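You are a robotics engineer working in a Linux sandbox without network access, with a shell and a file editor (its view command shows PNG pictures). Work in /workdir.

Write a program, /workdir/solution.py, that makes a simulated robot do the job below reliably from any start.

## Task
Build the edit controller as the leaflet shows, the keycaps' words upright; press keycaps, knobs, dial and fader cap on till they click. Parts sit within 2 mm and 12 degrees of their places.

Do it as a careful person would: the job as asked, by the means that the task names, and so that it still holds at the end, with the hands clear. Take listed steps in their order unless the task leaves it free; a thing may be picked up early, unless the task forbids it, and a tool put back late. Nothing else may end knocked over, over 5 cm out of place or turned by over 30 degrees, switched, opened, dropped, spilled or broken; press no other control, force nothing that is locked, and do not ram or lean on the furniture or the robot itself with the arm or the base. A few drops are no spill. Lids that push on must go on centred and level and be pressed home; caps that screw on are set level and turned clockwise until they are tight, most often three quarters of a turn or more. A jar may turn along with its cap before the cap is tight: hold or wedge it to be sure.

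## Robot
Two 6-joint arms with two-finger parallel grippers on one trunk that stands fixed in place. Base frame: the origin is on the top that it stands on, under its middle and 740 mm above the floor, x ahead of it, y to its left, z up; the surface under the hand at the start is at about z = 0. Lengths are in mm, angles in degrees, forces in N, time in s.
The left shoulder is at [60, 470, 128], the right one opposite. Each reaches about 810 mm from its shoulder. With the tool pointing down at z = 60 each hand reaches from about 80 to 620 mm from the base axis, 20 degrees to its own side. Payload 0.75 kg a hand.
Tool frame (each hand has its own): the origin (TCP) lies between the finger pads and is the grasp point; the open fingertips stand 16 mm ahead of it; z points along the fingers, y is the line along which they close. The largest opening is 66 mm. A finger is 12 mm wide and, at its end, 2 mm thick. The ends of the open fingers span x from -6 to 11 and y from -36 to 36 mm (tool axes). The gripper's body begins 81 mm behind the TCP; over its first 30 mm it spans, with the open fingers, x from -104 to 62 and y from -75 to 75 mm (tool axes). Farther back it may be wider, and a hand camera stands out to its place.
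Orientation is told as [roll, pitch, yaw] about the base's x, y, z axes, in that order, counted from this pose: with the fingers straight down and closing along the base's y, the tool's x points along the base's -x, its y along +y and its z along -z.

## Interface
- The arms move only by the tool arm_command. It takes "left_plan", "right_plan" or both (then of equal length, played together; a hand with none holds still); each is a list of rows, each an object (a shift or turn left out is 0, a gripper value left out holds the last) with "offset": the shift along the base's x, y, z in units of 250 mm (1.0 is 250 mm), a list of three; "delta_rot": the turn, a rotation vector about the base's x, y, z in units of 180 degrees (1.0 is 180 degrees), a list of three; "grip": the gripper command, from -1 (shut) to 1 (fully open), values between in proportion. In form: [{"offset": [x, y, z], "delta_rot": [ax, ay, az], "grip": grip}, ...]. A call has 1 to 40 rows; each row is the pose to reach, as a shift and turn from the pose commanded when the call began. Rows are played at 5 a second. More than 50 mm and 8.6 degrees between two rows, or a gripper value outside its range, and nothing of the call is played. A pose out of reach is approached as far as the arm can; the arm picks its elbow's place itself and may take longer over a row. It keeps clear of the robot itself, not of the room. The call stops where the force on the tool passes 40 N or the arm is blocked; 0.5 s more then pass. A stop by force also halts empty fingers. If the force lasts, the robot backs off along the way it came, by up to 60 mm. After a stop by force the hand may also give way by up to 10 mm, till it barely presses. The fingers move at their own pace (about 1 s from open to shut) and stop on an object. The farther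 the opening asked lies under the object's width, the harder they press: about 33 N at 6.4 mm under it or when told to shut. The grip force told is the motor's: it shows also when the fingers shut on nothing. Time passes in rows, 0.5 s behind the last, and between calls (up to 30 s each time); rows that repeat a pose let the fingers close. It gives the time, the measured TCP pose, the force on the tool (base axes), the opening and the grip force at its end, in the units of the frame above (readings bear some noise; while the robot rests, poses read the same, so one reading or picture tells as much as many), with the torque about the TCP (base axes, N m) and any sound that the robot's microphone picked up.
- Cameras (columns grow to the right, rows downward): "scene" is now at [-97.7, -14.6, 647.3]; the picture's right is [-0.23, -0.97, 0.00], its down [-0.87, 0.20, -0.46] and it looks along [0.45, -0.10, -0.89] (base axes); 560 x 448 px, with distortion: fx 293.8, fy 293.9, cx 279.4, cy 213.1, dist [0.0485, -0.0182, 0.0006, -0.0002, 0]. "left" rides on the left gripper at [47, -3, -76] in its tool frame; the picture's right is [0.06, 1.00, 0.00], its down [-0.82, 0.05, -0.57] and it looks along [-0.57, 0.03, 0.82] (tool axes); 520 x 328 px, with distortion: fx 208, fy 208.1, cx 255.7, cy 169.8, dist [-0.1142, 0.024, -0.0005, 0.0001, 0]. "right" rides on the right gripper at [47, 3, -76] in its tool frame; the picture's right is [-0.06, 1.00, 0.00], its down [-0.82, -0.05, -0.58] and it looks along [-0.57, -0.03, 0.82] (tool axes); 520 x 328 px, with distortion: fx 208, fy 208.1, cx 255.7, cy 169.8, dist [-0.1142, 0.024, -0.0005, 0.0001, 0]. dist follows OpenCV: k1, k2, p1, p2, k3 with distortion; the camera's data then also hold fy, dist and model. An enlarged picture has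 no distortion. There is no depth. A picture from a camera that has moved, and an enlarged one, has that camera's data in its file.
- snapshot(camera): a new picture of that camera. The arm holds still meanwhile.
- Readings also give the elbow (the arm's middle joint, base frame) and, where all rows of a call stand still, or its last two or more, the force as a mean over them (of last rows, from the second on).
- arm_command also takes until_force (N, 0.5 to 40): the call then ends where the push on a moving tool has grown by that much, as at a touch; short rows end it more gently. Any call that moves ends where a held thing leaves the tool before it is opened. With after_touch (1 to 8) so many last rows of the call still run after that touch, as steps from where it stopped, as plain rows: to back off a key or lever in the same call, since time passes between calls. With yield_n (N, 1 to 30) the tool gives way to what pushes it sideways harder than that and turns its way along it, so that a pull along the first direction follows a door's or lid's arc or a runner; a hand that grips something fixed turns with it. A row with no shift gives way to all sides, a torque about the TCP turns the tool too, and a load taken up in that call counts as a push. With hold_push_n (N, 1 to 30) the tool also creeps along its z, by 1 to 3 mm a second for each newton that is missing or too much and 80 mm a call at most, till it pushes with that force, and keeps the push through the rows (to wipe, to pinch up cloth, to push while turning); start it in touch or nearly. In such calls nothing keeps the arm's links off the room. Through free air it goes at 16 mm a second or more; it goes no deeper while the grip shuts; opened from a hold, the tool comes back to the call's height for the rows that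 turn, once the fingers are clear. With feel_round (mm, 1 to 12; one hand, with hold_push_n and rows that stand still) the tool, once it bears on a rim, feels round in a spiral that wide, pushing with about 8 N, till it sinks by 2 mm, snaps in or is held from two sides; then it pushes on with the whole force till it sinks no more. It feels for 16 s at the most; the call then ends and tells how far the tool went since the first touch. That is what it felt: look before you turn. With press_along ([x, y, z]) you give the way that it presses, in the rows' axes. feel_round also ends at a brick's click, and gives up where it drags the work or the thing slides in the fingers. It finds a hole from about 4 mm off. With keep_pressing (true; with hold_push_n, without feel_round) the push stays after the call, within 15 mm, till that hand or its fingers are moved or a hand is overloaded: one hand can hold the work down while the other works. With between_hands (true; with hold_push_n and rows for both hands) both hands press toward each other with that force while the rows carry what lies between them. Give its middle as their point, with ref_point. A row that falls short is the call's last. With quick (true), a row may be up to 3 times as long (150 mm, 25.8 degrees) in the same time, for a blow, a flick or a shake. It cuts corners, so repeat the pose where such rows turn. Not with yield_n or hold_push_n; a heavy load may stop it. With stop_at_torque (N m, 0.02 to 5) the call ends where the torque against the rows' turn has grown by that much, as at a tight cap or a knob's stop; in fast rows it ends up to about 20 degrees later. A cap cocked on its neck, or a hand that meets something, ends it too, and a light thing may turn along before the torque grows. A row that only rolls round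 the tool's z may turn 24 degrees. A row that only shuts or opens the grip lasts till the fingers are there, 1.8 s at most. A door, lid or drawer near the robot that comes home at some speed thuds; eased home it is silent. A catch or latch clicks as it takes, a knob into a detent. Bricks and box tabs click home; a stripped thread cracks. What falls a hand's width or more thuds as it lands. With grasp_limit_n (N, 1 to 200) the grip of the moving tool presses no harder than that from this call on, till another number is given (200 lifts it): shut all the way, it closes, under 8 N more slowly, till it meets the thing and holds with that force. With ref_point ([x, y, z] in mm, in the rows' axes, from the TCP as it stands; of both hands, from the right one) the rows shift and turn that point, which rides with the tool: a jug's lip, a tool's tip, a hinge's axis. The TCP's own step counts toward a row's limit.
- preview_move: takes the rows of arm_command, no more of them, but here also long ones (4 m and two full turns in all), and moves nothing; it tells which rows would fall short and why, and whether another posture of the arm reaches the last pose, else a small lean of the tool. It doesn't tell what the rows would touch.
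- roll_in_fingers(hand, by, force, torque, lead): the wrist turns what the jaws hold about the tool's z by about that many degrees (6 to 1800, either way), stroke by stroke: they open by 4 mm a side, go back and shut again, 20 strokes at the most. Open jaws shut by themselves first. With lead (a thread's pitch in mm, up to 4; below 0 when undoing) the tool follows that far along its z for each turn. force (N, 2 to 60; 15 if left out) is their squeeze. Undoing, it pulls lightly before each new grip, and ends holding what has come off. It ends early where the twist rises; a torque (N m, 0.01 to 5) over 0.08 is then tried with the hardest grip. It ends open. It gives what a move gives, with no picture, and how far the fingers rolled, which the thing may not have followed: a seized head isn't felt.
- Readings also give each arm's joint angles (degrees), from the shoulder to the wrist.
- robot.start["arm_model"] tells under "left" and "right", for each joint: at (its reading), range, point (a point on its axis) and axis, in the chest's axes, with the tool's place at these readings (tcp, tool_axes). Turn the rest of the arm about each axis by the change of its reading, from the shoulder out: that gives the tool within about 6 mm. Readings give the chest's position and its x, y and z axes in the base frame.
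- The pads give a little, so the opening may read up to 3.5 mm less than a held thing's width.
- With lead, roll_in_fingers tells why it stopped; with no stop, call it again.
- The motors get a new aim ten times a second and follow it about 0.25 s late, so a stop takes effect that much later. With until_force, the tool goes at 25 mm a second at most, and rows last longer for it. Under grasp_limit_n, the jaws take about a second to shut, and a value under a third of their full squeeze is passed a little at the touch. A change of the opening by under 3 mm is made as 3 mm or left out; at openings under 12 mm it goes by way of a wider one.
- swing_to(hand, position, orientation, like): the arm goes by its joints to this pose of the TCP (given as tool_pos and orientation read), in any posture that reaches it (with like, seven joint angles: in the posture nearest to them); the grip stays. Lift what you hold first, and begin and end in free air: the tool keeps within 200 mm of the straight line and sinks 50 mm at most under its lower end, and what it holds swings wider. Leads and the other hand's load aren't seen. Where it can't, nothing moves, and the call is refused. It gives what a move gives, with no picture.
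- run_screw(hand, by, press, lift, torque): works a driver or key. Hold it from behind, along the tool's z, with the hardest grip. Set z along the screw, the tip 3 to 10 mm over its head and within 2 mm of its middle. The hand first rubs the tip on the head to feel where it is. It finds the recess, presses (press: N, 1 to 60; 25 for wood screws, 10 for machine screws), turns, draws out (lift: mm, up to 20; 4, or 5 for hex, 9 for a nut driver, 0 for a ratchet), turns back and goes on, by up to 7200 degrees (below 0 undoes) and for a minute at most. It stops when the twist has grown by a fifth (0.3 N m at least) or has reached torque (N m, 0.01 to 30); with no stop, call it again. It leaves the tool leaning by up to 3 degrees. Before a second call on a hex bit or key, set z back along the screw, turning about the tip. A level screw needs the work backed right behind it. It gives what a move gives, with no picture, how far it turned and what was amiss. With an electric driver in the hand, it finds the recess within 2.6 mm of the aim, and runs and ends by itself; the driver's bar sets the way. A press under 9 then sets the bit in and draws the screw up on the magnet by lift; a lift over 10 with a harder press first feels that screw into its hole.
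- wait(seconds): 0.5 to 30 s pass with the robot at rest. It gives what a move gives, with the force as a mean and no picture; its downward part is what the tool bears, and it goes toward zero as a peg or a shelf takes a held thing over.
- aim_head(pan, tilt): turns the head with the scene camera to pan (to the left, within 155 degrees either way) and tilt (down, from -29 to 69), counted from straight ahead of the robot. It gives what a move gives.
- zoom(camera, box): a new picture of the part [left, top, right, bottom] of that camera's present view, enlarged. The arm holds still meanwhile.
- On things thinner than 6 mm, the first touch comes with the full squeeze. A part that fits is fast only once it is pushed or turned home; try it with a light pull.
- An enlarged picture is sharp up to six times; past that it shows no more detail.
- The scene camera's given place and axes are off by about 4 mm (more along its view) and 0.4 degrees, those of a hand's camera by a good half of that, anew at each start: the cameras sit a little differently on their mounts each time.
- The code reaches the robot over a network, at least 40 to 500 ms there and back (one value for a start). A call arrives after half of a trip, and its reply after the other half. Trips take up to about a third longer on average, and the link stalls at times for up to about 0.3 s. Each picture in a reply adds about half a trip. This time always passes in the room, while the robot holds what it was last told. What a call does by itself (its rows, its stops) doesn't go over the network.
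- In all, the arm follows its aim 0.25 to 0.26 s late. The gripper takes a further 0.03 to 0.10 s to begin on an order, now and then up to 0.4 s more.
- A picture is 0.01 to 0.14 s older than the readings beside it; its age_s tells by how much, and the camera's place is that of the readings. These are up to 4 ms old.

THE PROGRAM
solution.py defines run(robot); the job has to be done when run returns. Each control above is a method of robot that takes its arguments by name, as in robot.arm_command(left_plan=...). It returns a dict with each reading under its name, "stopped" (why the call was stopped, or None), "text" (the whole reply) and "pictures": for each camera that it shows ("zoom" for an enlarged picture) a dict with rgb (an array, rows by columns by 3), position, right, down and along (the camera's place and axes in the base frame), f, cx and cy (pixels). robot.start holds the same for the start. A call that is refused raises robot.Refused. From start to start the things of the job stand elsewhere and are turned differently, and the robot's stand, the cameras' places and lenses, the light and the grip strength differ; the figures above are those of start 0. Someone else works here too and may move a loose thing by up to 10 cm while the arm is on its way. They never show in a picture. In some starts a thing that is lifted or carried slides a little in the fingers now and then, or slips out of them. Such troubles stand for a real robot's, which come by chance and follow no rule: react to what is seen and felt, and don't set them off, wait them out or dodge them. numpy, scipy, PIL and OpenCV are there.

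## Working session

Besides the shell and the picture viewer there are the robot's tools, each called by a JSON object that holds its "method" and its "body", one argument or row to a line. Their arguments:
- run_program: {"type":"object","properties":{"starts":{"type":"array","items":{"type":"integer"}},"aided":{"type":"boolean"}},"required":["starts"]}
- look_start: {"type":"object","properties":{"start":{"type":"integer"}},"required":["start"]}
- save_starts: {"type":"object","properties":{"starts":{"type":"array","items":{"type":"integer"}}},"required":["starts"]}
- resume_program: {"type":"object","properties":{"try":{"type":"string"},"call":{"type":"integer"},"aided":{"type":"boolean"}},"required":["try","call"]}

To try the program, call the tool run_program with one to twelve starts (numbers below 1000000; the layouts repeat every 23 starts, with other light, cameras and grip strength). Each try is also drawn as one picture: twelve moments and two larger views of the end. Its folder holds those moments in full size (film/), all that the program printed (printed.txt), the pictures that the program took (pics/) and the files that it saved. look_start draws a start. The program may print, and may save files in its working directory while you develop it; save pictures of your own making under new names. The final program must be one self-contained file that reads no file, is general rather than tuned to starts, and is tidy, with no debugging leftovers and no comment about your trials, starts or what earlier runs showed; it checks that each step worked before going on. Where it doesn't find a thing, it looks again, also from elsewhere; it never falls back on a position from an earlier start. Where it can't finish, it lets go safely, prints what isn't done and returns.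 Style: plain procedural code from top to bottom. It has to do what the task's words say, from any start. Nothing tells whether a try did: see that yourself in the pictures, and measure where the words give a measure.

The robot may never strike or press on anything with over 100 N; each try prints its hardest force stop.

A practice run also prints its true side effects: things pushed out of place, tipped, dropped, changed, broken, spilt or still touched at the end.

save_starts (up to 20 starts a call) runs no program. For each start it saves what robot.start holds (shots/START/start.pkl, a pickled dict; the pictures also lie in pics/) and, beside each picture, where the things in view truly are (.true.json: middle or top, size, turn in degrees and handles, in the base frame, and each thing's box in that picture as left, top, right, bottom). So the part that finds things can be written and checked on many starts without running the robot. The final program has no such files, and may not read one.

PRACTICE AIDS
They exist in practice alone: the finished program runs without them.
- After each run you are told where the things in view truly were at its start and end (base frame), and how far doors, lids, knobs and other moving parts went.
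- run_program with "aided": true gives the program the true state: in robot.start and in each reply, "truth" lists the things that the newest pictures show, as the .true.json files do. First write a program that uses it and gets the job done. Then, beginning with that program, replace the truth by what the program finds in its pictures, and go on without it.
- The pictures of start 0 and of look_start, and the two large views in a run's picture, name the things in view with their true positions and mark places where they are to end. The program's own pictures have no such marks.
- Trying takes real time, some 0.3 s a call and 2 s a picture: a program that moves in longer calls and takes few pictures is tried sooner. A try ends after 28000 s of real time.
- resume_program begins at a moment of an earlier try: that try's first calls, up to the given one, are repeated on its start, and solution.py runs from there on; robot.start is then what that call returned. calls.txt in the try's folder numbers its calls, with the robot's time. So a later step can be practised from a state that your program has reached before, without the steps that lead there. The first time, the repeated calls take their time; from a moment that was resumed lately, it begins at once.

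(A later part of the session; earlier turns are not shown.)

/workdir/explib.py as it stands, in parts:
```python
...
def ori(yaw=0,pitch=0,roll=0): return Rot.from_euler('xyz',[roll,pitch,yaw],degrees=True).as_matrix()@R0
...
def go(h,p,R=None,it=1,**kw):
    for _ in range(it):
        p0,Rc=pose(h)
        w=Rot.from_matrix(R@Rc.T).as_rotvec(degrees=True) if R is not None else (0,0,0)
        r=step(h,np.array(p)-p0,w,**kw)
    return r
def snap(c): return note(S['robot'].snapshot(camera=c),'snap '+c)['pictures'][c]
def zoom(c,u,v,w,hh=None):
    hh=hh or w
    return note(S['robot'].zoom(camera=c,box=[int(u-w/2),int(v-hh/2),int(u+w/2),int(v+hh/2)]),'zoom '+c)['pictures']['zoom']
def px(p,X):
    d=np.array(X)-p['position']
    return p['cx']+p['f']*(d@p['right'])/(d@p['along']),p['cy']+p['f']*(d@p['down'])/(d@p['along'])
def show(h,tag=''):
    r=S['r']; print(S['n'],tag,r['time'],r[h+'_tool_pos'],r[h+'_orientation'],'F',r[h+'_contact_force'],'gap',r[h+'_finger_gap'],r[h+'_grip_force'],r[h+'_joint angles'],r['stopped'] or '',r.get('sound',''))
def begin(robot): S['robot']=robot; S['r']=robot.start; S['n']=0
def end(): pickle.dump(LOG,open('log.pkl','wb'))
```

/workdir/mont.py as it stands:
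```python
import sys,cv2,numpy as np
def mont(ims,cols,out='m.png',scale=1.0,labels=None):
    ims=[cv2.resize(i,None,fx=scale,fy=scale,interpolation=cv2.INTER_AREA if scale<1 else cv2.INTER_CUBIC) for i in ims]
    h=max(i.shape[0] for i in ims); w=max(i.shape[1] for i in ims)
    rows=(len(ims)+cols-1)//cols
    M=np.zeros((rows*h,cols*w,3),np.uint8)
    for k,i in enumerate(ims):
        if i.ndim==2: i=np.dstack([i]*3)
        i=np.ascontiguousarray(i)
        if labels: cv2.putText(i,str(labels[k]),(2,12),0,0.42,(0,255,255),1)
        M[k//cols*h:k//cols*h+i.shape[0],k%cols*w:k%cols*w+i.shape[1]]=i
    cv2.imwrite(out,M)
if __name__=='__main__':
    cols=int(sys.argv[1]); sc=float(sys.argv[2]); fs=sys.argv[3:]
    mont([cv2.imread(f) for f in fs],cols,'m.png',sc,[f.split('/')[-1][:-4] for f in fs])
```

```bash
cd /workdir; d=$(ls -d runs/* | tail -1); echo $d; ls $d $d/pics | grep -v json| tr '\n' ' '; sed 's/gap 66.[0-9] 0.[0-9]//' $d/printed.txt | tr -d ','
```

```text
runs/005_start0
runs/005_start0: calls.txt film film.png log.pkl pics printed.txt solution.py  runs/005_start0/pics: 000_left.png 000_right.png 000_scene.png 004_left.png 008_left.png 009_zoom.png 017_zoom.png 025_zoom.png 033_zoom.png 041_zoom.png 049_zoom.png 057_zoom.png 065_zoom.png 073_zoom.png 081_zoom.png 089_zoom.png 097_zoom.png 105_zoom.png 107_left.png 109_left.png 111_left.png 115_left.png 116_zoom.png 120_zoom.png 3  4.4 [275.2 21.2 147.0] [0.4 0.0 0.1] F [-2.5 5.6 -1.0]  [64.4 29.4 0.0 63.1 -0.1 87.8 64.4]  
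6  6.6 [274.6 20.6 84.3] [-0.2 0.0 0.1] F [-0.2 -1.9 2.0]  [64.4 31.1 0.0 72.5 0.2 76.2 64.4]  
(327 520 3) 322.8
9 0 1 7.8 [274.5 20.7 83.4] [-0.2 0.1 0.1] F [-0.6 0.4 1.5]  [64.4 31.1 0.0 72.6 0.2 76.2 64.4]  
10 0 1 8.6 [274.1 20.8 82.8] [-0.1 0.1 0.1] F [-0.6 3.1 0.4]  [64.4 31.2 0.0 72.6 0.2 76.2 64.4]  
11 0 1 9.4 [274.1 20.8 82.7] [-0.1 0.1 0.1] F [-1.9 1.9 0.6]  [64.4 31.2 0.0 72.6 0.2 76.2 64.4]  
12 0 1 10.2 [274.0 20.9 82.3] [0.0 0.2 0.1] F [-0.7 1.7 -0.3]  [64.4 31.3 0.0 72.5 0.2 76.3 64.4]  
13 0 1 11.0 [274.2 21.0 80.9] [0.2 0.2 0.1] F [-3.2 5.3 -0.3]  [64.4 31.4 0.0 72.5 0.2 76.3 64.4]  
14 0 1 11.8 [274.2 21.1 80.9] [0.3 0.3 0.1] F [-2.9 5.8 -0.9]  [64.4 31.5 0.0 72.4 0.2 76.5 64.4]  
16 0 -1 12.8 [274.3 21.1 80.9] [0.3 0.3 0.1] F [-1.0 1.0 0.9]  [64.4 31.5 0.0 72.4 0.2 76.5 64.4]  
17 0 -1 13.6 [274.4 20.8 80.8] [0.2 0.2 0.1] F [0.4 -1.9 0.2]  [64.4 31.5 0.0 72.4 0.2 76.4 64.4]  
18 0 -1 14.5 [274.4 20.8 80.6] [0.2 0.2 0.1] F [0.8 -2.4 1.7]  [64.4 31.5 0.0 72.5 0.2 76.3 64.4]  
19 0 -1 15.3 [274.4 20.8 80.5] [0.2 0.2 0.1] F [0.5 0.3 0.7]  [64.4 31.5 0.0 72.5 0.2 76.3 64.4]  
20 0 -1 16.1 [274.4 20.8 80.4] [0.2 0.3 0.1] F [1.1 -1.3 0.1]  [64.4 31.5 0.0 72.5 0.2 76.3 64.4]  
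21 0 -1 16.9 [274.2 20.9 80.3] [0.2 0.3 0.1] F [1.4 -2.6 0.8]  [64.4 31.5 0.0 72.5 0.2 76.3 64.4]  
23 0 -1 17.9 [274.0 21.2 79.2] [0.3 0.3 0.1] F [1.9 -2.5 1.1]  [64.4 31.5 0.0 72.7 0.2 76.2 64.4]  
24 0 -1 18.7 [273.4 21.7 78.7] [0.3 0.3 0.1] F [1.5 -1.8 0.5]  [64.5 31.5 0.0 72.8 0.2 76.1 64.4]  
25 0 -1 19.5 [273.0 21.6 78.6] [0.3 0.3 0.0] F [1.5 -3.0 0.2]  [64.5 31.5 0.0 72.9 0.2 76.1 64.4]  
26 0 -1 20.3 [272.6 21.4 78.7] [0.3 0.3 0.0] F [0.7 -2.3 0.2]  [64.6 31.5 0.0 72.9 0.2 76.1 64.5]  
27 0 -1 21.1 [271.2 21.2 78.0] [0.4 0.4 0.0] F [3.1 -4.3 0.9]  [64.7 31.5 0.0 73.0 0.2 76.1 64.6]  
28 0 -1 22.0 [271.1 21.3 78.0] [0.4 0.4 0.0] F [1.3 -3.5 0.3]  [64.7 31.5 0.0 73.0 0.2 76.1 64.6]  
30 0 1 22.9 [271.0 21.3 77.9] [0.4 0.4 0.0] F [1.9 -2.9 0.9]  [64.7 31.5 0.0 73.1 0.2 76.1 64.6]  
31 0 1 23.8 [270.9 21.3 77.9] [0.4 0.4 0.0] F [2.1 -3.6 0.4]  [64.8 31.5 0.0 73.1 0.2 76.0 64.6]  
32 0 1 24.6 [270.8 21.4 77.8] [0.5 0.4 0.0] F [1.4 -2.1 1.0]  [64.8 31.5 0.0 73.1 0.2 76.0 64.6]  
33 0 1 25.4 [270.8 21.4 77.8] [0.5 0.4 0.0] F [-0.2 0.5 -0.2]  [64.8 31.5 0.0 73.1 0.2 76.0 64.6]  
34 0 1 26.2 [270.8 21.4 77.9] [0.5 0.4 0.0] F [0.5 -0.1 0.7]  [64.8 31.5 0.0 73.1 0.2 76.1 64.6]  
35 0 1 27.1 [270.8 21.5 77.9] [0.5 0.4 0.0] F [-1.4 1.5 -0.8]  [64.8 31.5 0.0 73.1 0.2 76.1 64.6]  
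37 1 1 28.0 [270.9 21.3 78.0] [0.4 0.4 0.0] F [0.4 -1.7 -0.4]  [64.8 31.5 0.0 73.1 0.2 76.0 64.6]  
38 1 1 28.9 [270.9 21.3 77.9] [0.4 0.4 0.0] F [-0.4 -2.9 0.0]  [64.8 31.5 0.0 73.1 0.2 76.0 64.6]  
39 1 1 29.7 [270.9 21.4 77.9] [0.4 0.4 0.0] F [1.1 -1.8 -0.5]  [64.7 31.4 0.0 73.1 0.2 76.0 64.6]  
40 1 1 30.5 [270.5 22.3 76.4] [0.6 0.5 0.0] F [2.3 -4.2 -0.5]  [64.7 31.4 0.0 73.4 0.2 75.9 64.6]  
41 1 1 31.4 [270.5 22.6 76.0] [0.6 0.5 0.0] F [2.4 -4.9 0.3]  [64.7 31.4 0.0 73.5 0.2 75.8 64.6]  
42 1 1 32.2 [269.9 23.7 74.8] [0.8 0.6 0.0] F [2.6 -5.8 0.1]  [64.7 31.4 0.0 73.8 0.2 75.8 64.6]  
44 1 -1 33.3 [269.9 23.8 74.8] [0.8 0.6 0.0] F [1.7 -4.6 -0.5]  [64.7 31.4 0.0 73.8 0.2 75.8 64.6]  
45 1 -1 34.1 [270.0 23.9 74.9] [0.8 0.6 0.0] F [0.8 -2.7 -0.6]  [64.7 31.4 0.0 73.8 0.2 75.8 64.6]  
46 1 -1 35.0 [269.9 24.0 75.0] [0.8 0.6 0.0] F [-0.4 0.8 -1.5]  [64.7 31.4 0.0 73.8 0.2 75.9 64.6]  
47 1 -1 35.8 [270.0 24.0 75.1] [0.8 0.6 0.0] F [-1.0 0.2 -1.3]  [64.7 31.4 0.0 73.8 0.2 75.9 64.6]  
48 1 -1 36.6 [270.5 23.1 76.9] [0.7 0.6 0.0] F [-2.4 3.4 -1.5]  [64.7 31.4 0.0 73.4 0.2 76.1 64.6]  
49 1 -1 37.4 [270.7 22.7 77.5] [0.7 0.5 0.0] F [-1.8 2.6 -0.6]  [64.7 31.4 0.0 73.3 0.2 76.2 64.6]  
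51 1 -1 38.4 [271.2 21.7 78.6] [0.4 0.4 0.0] F [-2.1 4.7 -1.1]  [64.7 31.4 0.0 73.0 0.2 76.2 64.6]  
52 1 -1 39.2 [271.2 21.6 78.7] [0.4 0.4 0.0] F [-1.8 5.0 -0.7]  [64.7 31.4 0.0 73.0 0.2 76.2 64.6]  
53 1 -1 40.0 [271.7 20.7 80.5] [0.3 0.4 0.0] F [-2.2 5.9 -0.5]  [64.7 31.4 0.0 72.7 0.2 76.4 64.6]  
54 1 -1 40.9 [272.0 19.6 80.8] [0.3 0.3 0.0] F [-2.6 5.7 -0.5]  [64.7 31.6 0.0 72.3 0.2 76.5 64.6]  
55 1 -1 41.7 [272.8 18.2 80.7] [0.2 0.3 0.0] F [-2.1 6.6 -0.4]  [64.7 31.9 0.0 71.8 0.2 76.7 64.6]  
56 1 -1 42.5 [272.9 18.0 80.8] [0.2 0.3 0.0] F [-2.0 4.7 -0.6]  [64.7 31.9 0.0 71.7 0.2 76.7 64.6]  
58 1 1 43.5 [272.9 17.9 80.8] [0.2 0.3 0.0] F [-0.6 1.6 0.3]  [64.7 31.9 0.0 71.7 0.2 76.7 64.6]  
59 1 1 44.3 [272.8 17.6 80.2] [0.1 0.3 0.0] F [1.1 -1.8 0.7]  [64.7 31.9 0.0 71.8 0.2 76.5 64.6]  
60 1 1 45.1 [272.7 17.7 79.7] [0.1 0.3 0.0] F [0.1 -0.9 1.0]  [64.7 31.9 0.0 71.9 0.2 76.4 64.6]  
61 1 1 45.9 [272.8 18.8 78.7] [0.3 0.3 0.0] F [0.9 -2.4 -0.2]  [64.7 31.9 0.0 72.1 0.2 76.3 64.6]  
62 1 1 46.7 [272.7 18.9 78.5] [0.3 0.4 0.0] F [2.6 -2.9 0.2]  [64.7 31.9 0.0 72.2 0.2 76.3 64.6]  
63 1 1 47.6 [272.0 19.7 77.0] [0.5 0.4 0.0] F [2.0 -3.9 0.3]  [64.7 31.9 0.0 72.4 0.3 76.3 64.6]  
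65 2 1 48.5 [271.9 19.7 76.9] [0.5 0.4 0.0] F [1.7 -2.3 -0.3]  [64.7 31.9 0.0 72.5 0.3 76.3 64.6]  
66 2 1 49.4 [271.8 20.1 76.9] [0.6 0.5 0.0] F [1.1 -1.7 0.4]  [64.7 31.9 0.0 72.5 0.3 76.4 64.6]  
67 2 1 50.2 [271.8 20.1 77.0] [0.6 0.5 0.0] F [1.3 -3.2 -0.1]  [64.7 31.9 0.0 72.5 0.3 76.4 64.6]  
68 2 1 51.0 [271.8 20.4 77.1] [0.7 0.5 0.0] F [2.2 -2.5 -1.0]  [64.7 31.9 0.0 72.5 0.3 76.5 64.6]  
69 2 1 51.8 [271.8 20.5 77.2] [0.6 0.5 0.0] F [1.4 -3.2 -0.1]  [64.7 31.9 0.0 72.5 0.3 76.5 64.6]  
70 2 1 52.6 [271.0 21.7 77.5] [1.0 0.7 0.0] F [-0.7 -0.1 -0.6]  [64.7 31.9 0.0 72.5 0.3 76.8 64.6]  
72 2 -1 53.6 [271.0 21.8 77.7] [1.0 0.7 0.0] F [0.9 -1.0 -1.7]  [64.7 31.9 0.0 72.5 0.3 76.9 64.6]  
73 2 -1 54.4 [271.2 21.3 77.8] [0.8 0.6 0.0] F [1.6 -2.4 -0.9]  [64.7 31.8 0.0 72.5 0.3 76.7 64.6]  
74 2 -1 55.2 [271.6 20.9 77.4] [0.7 0.6 0.0] F [0.7 -2.6 -0.2]  [64.7 31.8 0.0 72.5 0.3 76.6 64.6]  
75 2 -1 56.0 [271.6 20.9 77.5] [0.7 0.6 0.0] F [0.9 -2.3 -0.6]  [64.7 31.8 0.0 72.5 0.3 76.6 64.6]  
76 2 -1 56.9 [271.9 20.4 77.5] [0.6 0.5 0.0] F [1.4 -4.3 -0.1]  [64.7 31.8 0.0 72.5 0.3 76.4 64.6]  
77 2 -1 57.7 [271.8 20.2 77.4] [0.4 0.4 0.0] F [2.1 -3.4 1.3]  [64.7 31.8 0.0 72.5 0.3 76.3 64.6]  
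79 2 -1 58.7 [272.0 19.9 77.3] [0.3 0.4 0.0] F [1.7 -2.2 0.6]  [64.7 31.8 0.0 72.6 0.3 76.1 64.6]  
80 2 -1 59.5 [271.8 20.6 76.5] [0.4 0.4 0.0] F [1.2 -4.3 0.0]  [64.7 31.8 0.0 72.8 0.3 76.0 64.6]  
81 2 -1 60.3 [271.8 20.7 76.3] [0.4 0.4 0.0] F [1.5 -4.3 0.6]  [64.7 31.8 0.0 72.9 0.3 75.9 64.6]  
82 2 -1 61.1 [271.9 20.4 76.2] [0.3 0.4 0.0] F [1.0 -2.7 0.2]  [64.7 31.8 0.0 72.9 0.3 75.8 64.6]  
83 2 -1 62.0 [272.1 20.1 76.2] [0.2 0.3 0.0] F [1.0 -2.8 0.6]  [64.7 31.8 0.0 72.9 0.3 75.7 64.6]  
84 2 -1 62.8 [271.8 20.9 73.8] [0.3 0.4 0.0] F [3.3 -4.2 0.2]  [64.7 31.8 0.0 73.3 0.3 75.4 64.6]  
86 2 1 63.8 [271.8 20.9 73.8] [0.3 0.4 0.0] F [0.7 -2.3 1.1]  [64.7 31.8 0.0 73.4 0.3 75.4 64.6]  
87 2 1 64.6 [271.4 21.5 73.8] [0.5 0.5 0.0] F [0.9 -1.3 -0.2]  [64.7 31.8 0.0 73.4 0.3 75.5 64.6]  
88 2 1 65.4 [271.3 21.6 73.9] [0.5 0.5 0.0] F [0.3 0.2 0.0]  [64.7 31.8 0.0 73.3 0.3 75.6 64.6]  
89 2 1 66.2 [271.1 22.0 73.9] [0.6 0.5 0.0] F [0.1 -0.3 -0.2]  [64.7 31.8 0.0 73.3 0.3 75.7 64.6]  
90 2 1 67.0 [271.1 22.5 74.2] [0.8 0.6 0.0] F [-1.5 2.1 -2.2]  [64.7 31.8 0.0 73.3 0.3 76.0 64.6]  
91 2 1 67.8 [271.1 22.4 74.3] [0.8 0.6 0.0] F [-0.5 1.1 -1.2]  [64.7 31.8 0.0 73.3 0.3 76.0 64.6]  
t 49.7511043548584
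93  69.4 [271.2 22.9 74.7] [1.0 0.5 0.0] F [-0.8 2.2 -1.9] gap 23.5 0.0 [64.7 31.8 0.0 73.2 0.1 76.2 64.6]  
95  70.6 [270.9 23.3 75.2] [1.1 0.6 0.0] F [-2.4 3.1 -1.3] gap 0.0 23.1 [64.7 31.7 0.0 73.1 0.1 76.5 64.6]  
97  72.0 [271.2 23.0 76.7] [1.1 0.6 0.0] F [-2.4 3.3 -1.6] gap 33.0 0.1 [64.7 31.7 0.0 72.8 0.1 76.7 64.6]  
100  76.0 [280.3 19.5 148.5] [-0.1 0.1 -90.0] F [3.3 -7.5 1.0] gap 33.0 0.0 [63.9 30.1 0.0 61.7 0.0 88.4 -26.1]  
104  79.5 [270.5 19.3 157.6] [-57.3 -0.3 -88.6] F [-3.4 2.4 0.2] gap 33.0 0.1 [49.7 58.7 0.0 25.2 53.8 125.7 -18.0]  
t 67.2801263332367
```

```bash
cd /workdir; d=runs/005_start0; python3 mont.py 3 1.1 $d/pics/{004_left,008_left,009_zoom,017_zoom,107_left,109_left,115_left,116_zoom,120_zoom}.png; head -20 $d/calls.txt; cat $d/pics/009_zoom.json; echo; cat $d/pics/017_zoom.json; python3 -c "
import pickle
L=pickle.load(open('$d/log.pkl','rb'))
print(L[7][2]['text']); print(L[8][2]['text']); print(L[8][2].keys())"
```

```text
1 2.0 s arm_command
2 3.6 s arm_command
3 4.4 s arm_command
4 4.5 s snapshot
5 5.8 s arm_command
6 6.6 s arm_command
7 6.7 s snapshot
8 6.9 s zoom
9 7.8 s arm_command
10 8.6 s arm_command
11 9.4 s arm_command
12 10.2 s arm_command
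13 11.0 s arm_command
14 11.8 s arm_command
15 11.9 s zoom
16 12.8 s arm_command
17 13.6 s arm_command
18 14.5 s arm_command
19 15.3 s arm_command
20 16.1 s arm_command
{"position": [226.8, 18.4, 159.2], "right": [-0.0612, 0.9981, -0.0036], "down": [0.817, 0.0523, 0.5741], "along": [0.5732, 0.0322, -0.8187], "f": 322.8, "cx": 259.4, "cy": 173.4, "age_s": 0.107}
{"position": [226.8, 18.4, 156.1], "right": [-0.0613, 0.9981, 0.0053], "down": [0.8194, 0.0473, 0.5712], "along": [0.5699, 0.0394, -0.8208], "f": 239.1, "cx": 259.6, "cy": 190.3, "age_s": 0.11}1.55 times; it has an f, cx and cy of its own
time: 7.8
left_tool_pos: [274.5, 20.7, 83.4]
left_orientation: [-0.2, 0.1, 0.1]
left_contact_force: [-0.6, 0.4, 1.5]
left_torque: [0.07, -0.03, -0.03]
left_finger_gap: 66.1
left_grip_force: 0.0
left_joint angles: [64.4, 31.1, 0.0, 72.6, 0.2, 76.2, 64.4]
left_elbow: [149.1, 284.1, 354.0]
right_tool_pos: [300.2, -449.6, 253.9]
right_orientation: [0.5, 0.2, 0.0]
right_contact_force: [3.1, 1.9, 1.2]
right_torque: [-0.04, -0.02, -0.08]
right_finger_gap: 66.1
right_grip_force: 0.0
right_joint angles: [4.4, -22.0, 0.0, 107.2, 0.5, 95.0, 4.4]
right_elbow: [3.0, -474.3, 428.9]
left joints allow a turn about the tool's z of: [240.0, -110.0]
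chest position: [0.0, -0.1, 128.1]
chest axes: [[1.0, 0.0, 0.0], [0.0, 1.0, 0.0], [0.0, 0.0, 1.0]]
head pan, tilt: [-13.2, 62.8]
dict_keys(['stopped', 'text', 'time', 'left_tool_pos', 'left_orientation', 'left_contact_force', 'left_torque', 'left_finger_gap', 'left_grip_force', 'left_joint angles', 'left_elbow', 'right_tool_pos', 'right_orientation', 'right_contact_force', 'right_torque', 'right_finger_gap', 'right_grip_force', 'right_joint angles', 'right_elbow', "left joints allow a turn about the tool's z of", 'chest position', 'chest axes', 'head pan, tilt', 'truth'])
```

View /workdir/m.png

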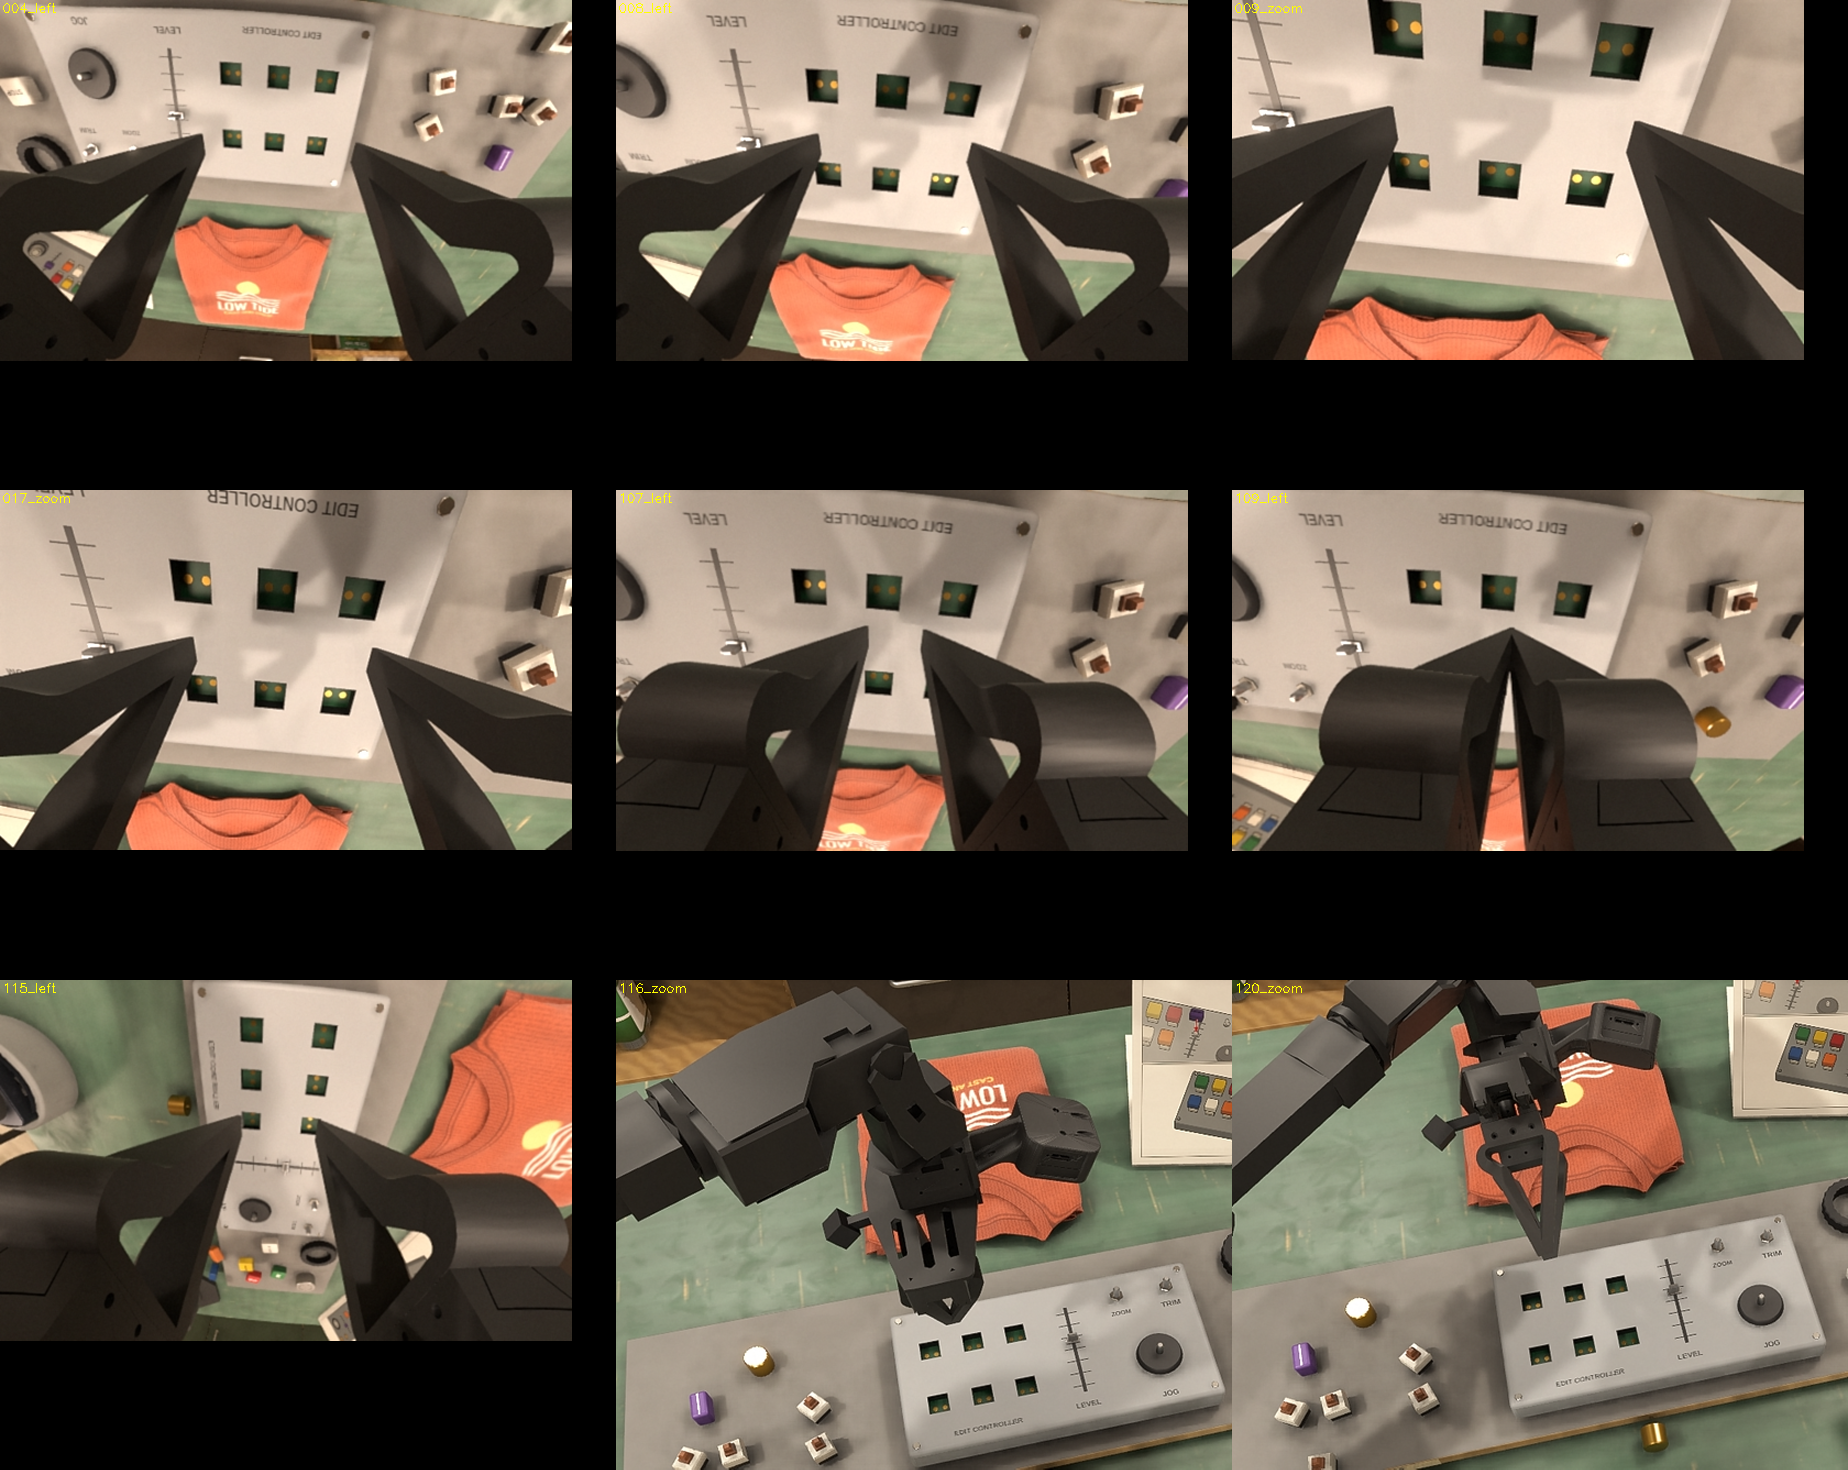

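```bash
cd /workdir
cat > vt.py <<'E'
import json,cv2,numpy as np
from mont import mont
def load(f):
    f=f.replace('.png','').replace('.json','')
    p={k:(np.array(v,float) if isinstance(v,list) else v) for k,v in json.load(open(f+'.json')).items()}
    p['rgb']=np.ascontiguousarray(cv2.imread(f+'.png')[...,::-1]); return p
def proj(p,X):
    d=np.asarray(X,float)-p['position']; z=d@p['along']; x=d@p['right']/z; y=d@p['down']/z
    if 'dist' in p:
        k1,k2,p1,p2,k3=p['dist']; r=x*x+y*y; s=1+k1*r+k2*r*r
        x,y=x*s+2*p1*x*y+p2*(r+2*x*x),y*s+p1*(r+2*y*y)+2*p2*x*y
    return np.stack([p['cx']+p['f']*x,p['cy']+p.get('fy',p['f'])*y],-1)
E
python3 - <<'E'
from vt import *
ims=[]
for f,u0 in (('012',-140),('013',-20)):
    p=load(f'runs/003_start0/pics/{f}_zoom')
    s=5.5
    u,v=np.meshgrid(np.arange(u0,u0+160,1/s),np.arange(80,-80,-1/s))
    X=np.stack([275+v,-50-u,0*u+41],-1)
    m=proj(p,X).astype(np.float32)
    im=cv2.remap(p['rgb'],m[...,0],m[...,1],cv2.INTER_CUBIC)[...,::-1].copy()
    o=im.copy()
    for a in range(u0,u0+160,10): cv2.line(o,(int((a-u0)*s),0),(int((a-u0)*s),2000),(255,0,0),1); cv2.putText(im,str(a),(int((a-u0)*s),12),0,.4,(0,255,255))
    for a in range(-80,80,10): cv2.line(o,(0,int((80-a)*s)),(2000,int((80-a)*s)),(255,0,0),1); cv2.putText(im,str(a),(0,int((80-a)*s)),0,.4,(0,255,255))
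    ims.append(cv2.addWeighted(im,.8,o,.2,0))
mont(ims,2)
E
cat explib.py - > solution.py <<'E'
def look(h,X,yaw,pitch,dist,zs):
    R=ori(yaw,pitch); s=-1 if h=='left' else 1
    c=np.array([47,3*s,-76.]); d=np.array([-0.2,0,0.98]); d/=np.linalg.norm(d)
    go(h,np.array(X)-R@(c+d*dist),R,it=2); show(h)
    p=snap(h)
    for Y,w in zs:
        u,v=px(p,Y)
        zoom(h,np.clip(u,w/2,520-w/2),np.clip(v,w*.32,328-w*.32),w,w*.63)
def run(robot):
    begin(robot)
    go('left',[300,400,250],ori())
    C=lambda u,v,z=45:[275+v,-50-u,z]
    look('right',C(70,0),90,0,200,[(C(70,0),260)])
    look('right',C(70,0),90,-35,170,[(C(82,-18),110),(C(68,48),87),(C(112,48),87),(C(18,17),87)])
    look('right',C(70,0),20,-35,170,[(C(82,-18),110),(C(90,48),110),(C(18,17),87)])
    look('right',C(-50,0),45,0,200,[(C(-60,0),240)])
    look('right',[346,-295,25],20,-35,170,[([350,-250,21],130),([342,-340,25],100),([291,-316,22],90)])
    look('right',[260,-300,25],0,0,160,[([273,-235,22],100),([235,-299,22],100),([247,-341,22],100)])
    look('right',[175,-320,15],0,0,160,[([168,-359,12],100),([182,-284,17],100)])
    go('right',[300,-450,250],ori())
    look('left',[150,149,9],-45,0,150,[([150,149,9],90)])
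    look('left',[150,149,9],-100,-35,150,[([150,149,9],90)])
    look('left',[170,-26,11],-45,0,170,[([170,-26,11],90)])
    look('left',[250,218,28],-45,-35,150,[([250,218,28],90),([305,232,24],90),([335,178,24],90)])
    look('left',[305,200,28],0,0,150,[([305,232,24],90),([335,178,24],90),([278,152,28],90)])
    end()
E
```

```text
(no output)
```

View /workdir/m.png

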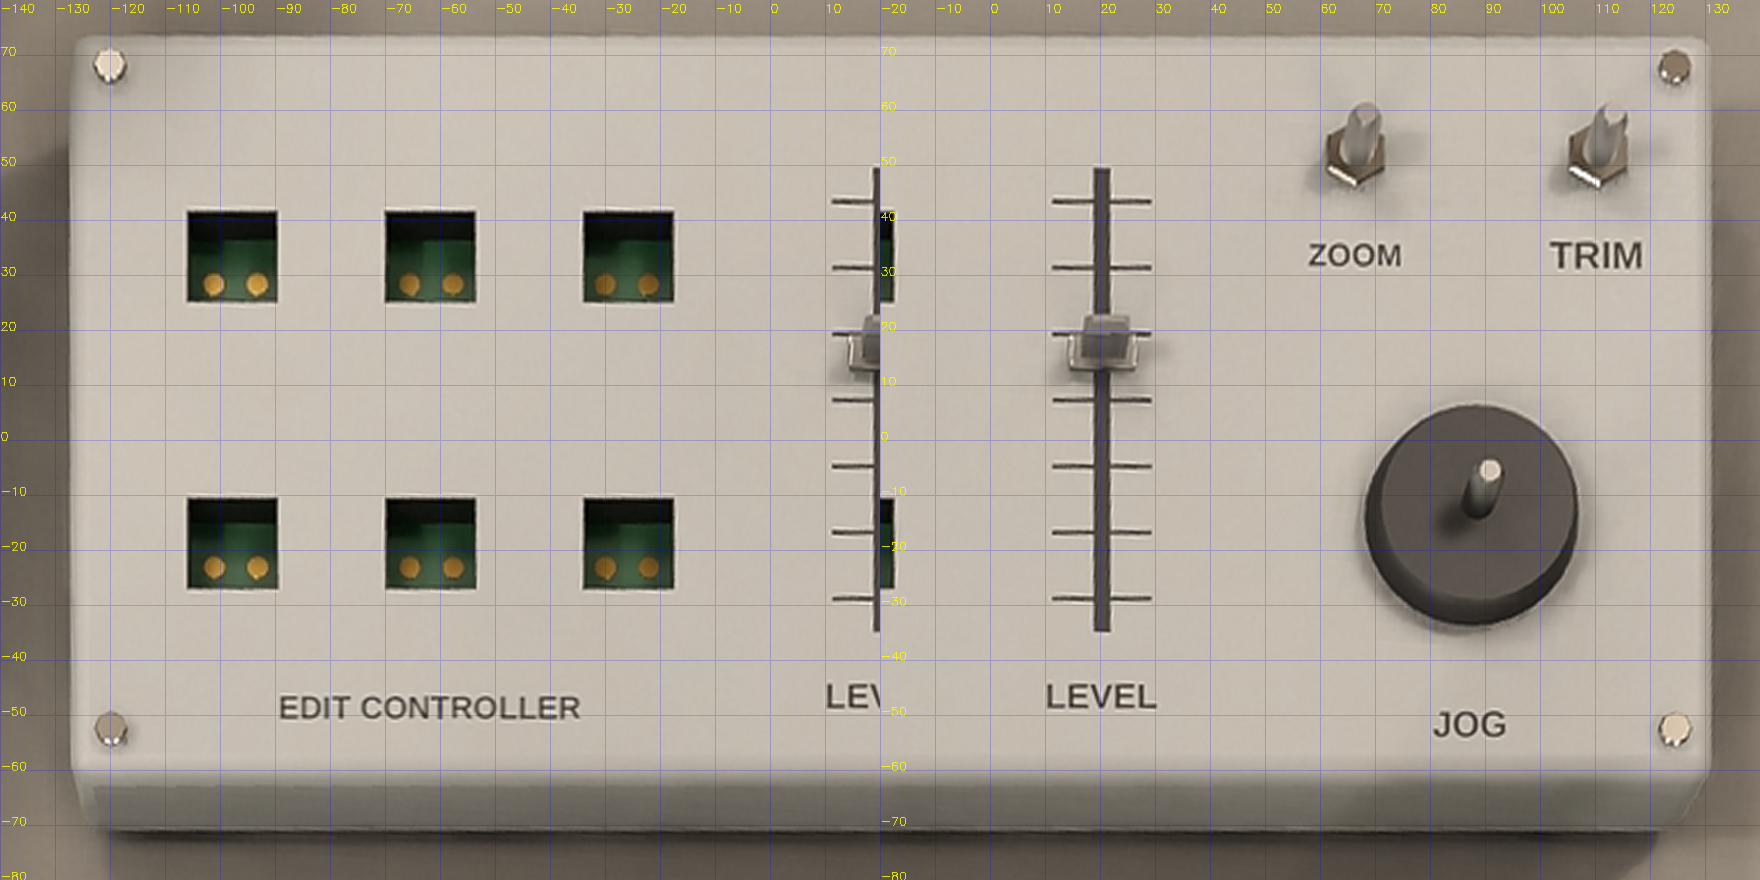

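{"method": "run_program", "body": {
  "starts": [0],
  "aided": true
}}

```text
start 0: the program ran to its end; ended at 49 s after 64 calls; force stops 0; side effects: none; picture: runs/006_start0/film.png
truly, at the start (base frame, mm): controller case middle [275.0, -50.0, 37.0], turned -90.0 degrees; key switch middle [150.0, 149.0, 9.0], turned 146.0 degrees; key switch middle [251.0, 252.0, 28.0], turned -30.0 degrees; key switch middle [198.0, 230.0, 28.0], turned 87.0 degrees; key switch middle [278.0, 152.0, 28.0], turned 41.0 degrees; key switch middle [250.0, 218.0, 28.0], turned -79.0 degrees; key switch middle [239.0, 149.0, 28.0], turned -160.0 degrees; shuttle ring middle [350.0, -250.0, 21.0], turned -90.0 degrees; keycap middle [291.0, -316.0, 22.0], turned -100.0 degrees; keycap middle [235.0, -299.0, 22.0], turned 94.0 degrees; keycap middle [247.0, -341.0, 22.0], turned -18.0 degrees; keycap middle [168.0, -359.0, 12.0], turned -14.0 degrees; keycap middle [273.0, -235.0, 22.0], turned -82.0 degrees; keycap middle [182.0, -284.0, 17.0], turned 122.0 degrees; jog dial middle [342.0, -340.0, 25.0], turned -90.0 degrees; encoder knob middle [170.0, -26.0, 11.0], turned -92.0 degrees
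truly, at the end (base frame, mm): controller case middle [275.0, -50.0, 37.0], turned -90.0 degrees; key switch middle [150.0, 149.0, 9.0], turned 146.0 degrees; key switch middle [251.0, 252.0, 28.0], turned -30.0 degrees; key switch middle [198.0, 230.0, 28.0], turned 87.0 degrees; key switch middle [278.0, 152.0, 28.0], turned 41.0 degrees; key switch middle [250.0, 218.0, 28.0], turned -79.0 degrees; key switch middle [239.0, 149.0, 28.0], turned -160.0 degrees; shuttle ring middle [350.0, -250.0, 21.0], turned -90.0 degrees; keycap middle [291.0, -316.0, 22.0], turned -100.0 degrees; keycap middle [235.0, -299.0, 22.0], turned 94.0 degrees; keycap middle [247.0, -341.0, 22.0], turned -18.0 degrees; keycap middle [168.0, -359.0, 12.0], turned -14.0 degrees; keycap middle [273.0, -235.0, 22.0], turned -82.0 degrees; keycap middle [182.0, -284.0, 17.0], turned 122.0 degrees; jog dial middle [342.0, -340.0, 25.0], turned -90.0 degrees; encoder knob middle [170.0, -26.0, 11.0], turned -92.0 degrees
3  6.4 [277.8, -113.2, 164.2] [0.3, 0.1, 90.3] F [-2.8, -4.9, -0.9] gap 66.1 0.1 [58.5, 12.3, 0.0, 86.2, 0.2, 81.8, -31.9]  
7  9.4 [277.4, -160.9, 126.6] [-0.1, -35.5, 90.0] F [2.8, 2.1, -1.2] gap 66.1 0.0 [41.6, -6.2, 0.0, 124.6, 39.1, 43.2, -73.1]  
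14  13.5 [236.1, -136.2, 127.4] [0.0, -35.1, 20.0] F [-0.9, -3.7, -1.4] gap 66.1 0.1 [76.9, -4.2, 0.0, 122.2, -39.8, 48.6, 80.3]  
20  16.9 [282.2, 7.1, 160.2] [0.3, 0.7, 45.1] F [2.3, 5.9, 2.4] gap 66.1 0.1 [64.8, 37.5, 0.0, 46.7, 0.5, 96.4, 19.8]  
24  20.9 [308.6, -314.6, 110.7] [-0.3, -36.0, 19.9] F [0.6, -0.5, 1.9] gap 66.1 0.1 [40.2, -26.1, 0.0, 146.4, -26.3, 28.2, 40.2]  
30  24.2 [274.5, -303.5, 104.1] [-0.1, 0.3, -0.1] F [-1.9, -1.4, -1.6] gap 66.1 0.1 [37.7, -10.8, 0.0, 126.5, 0.2, 64.7, 37.7]  
36  26.9 [189.1, -324.2, 96.3] [0.2, -0.2, -0.2] F [1.4, -0.4, 0.0] gap 66.1 0.1 [48.5, -26.0, 0.0, 141.2, 0.0, 64.5, 48.6]  
42  33.5 [164.9, 139.0, 79.7] [0.0, 0.0, -45.2] F [-0.7, 3.7, -0.8] gap 66.1 0.0 [72.4, 4.6, 0.0, 113.8, 0.0, 61.6, 27.2]  
46  37.1 [156.5, 174.3, 77.6] [-0.6, -35.2, -99.7] F [1.6, -3.0, -0.4] gap 66.1 0.0 [57.1, -13.6, 0.0, 143.5, 47.9, 32.4, -80.2]  
50  40.8 [180.7, -34.0, 99.4] [0.4, 0.3, -44.8] F [-1.3, 4.3, -0.3] gap 66.1 0.1 [76.6, 35.4, 0.0, 62.0, -0.1, 83.0, 31.7]  
54  44.6 [232.4, 238.7, 99.9] [-0.1, -35.7, -45.5] F [-0.7, 0.4, 1.3] gap 66.1 0.1 [58.3, -26.2, 0.0, 148.8, -18.6, 23.6, 27.6]  
60  48.3 [322.4, 203.0, 98.8] [0.2, 0.3, 0.3] F [-3.1, 2.6, -0.1] gap 66.1 0.1 [45.4, 7.9, 0.0, 105.4, 0.1, 67.1, 45.6]
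```

```bash
cd /workdir; d=runs/006_start0; fs=$(ls $d/pics/*zoom.png); python3 mont.py 3 1.1 $(echo $fs | cut -d' ' -f2-8,10-14); cp m.png m1.png; python3 mont.py 3 1.1 $(echo $fs | cut -d' ' -f15-26)
```

```text
(no output)
```

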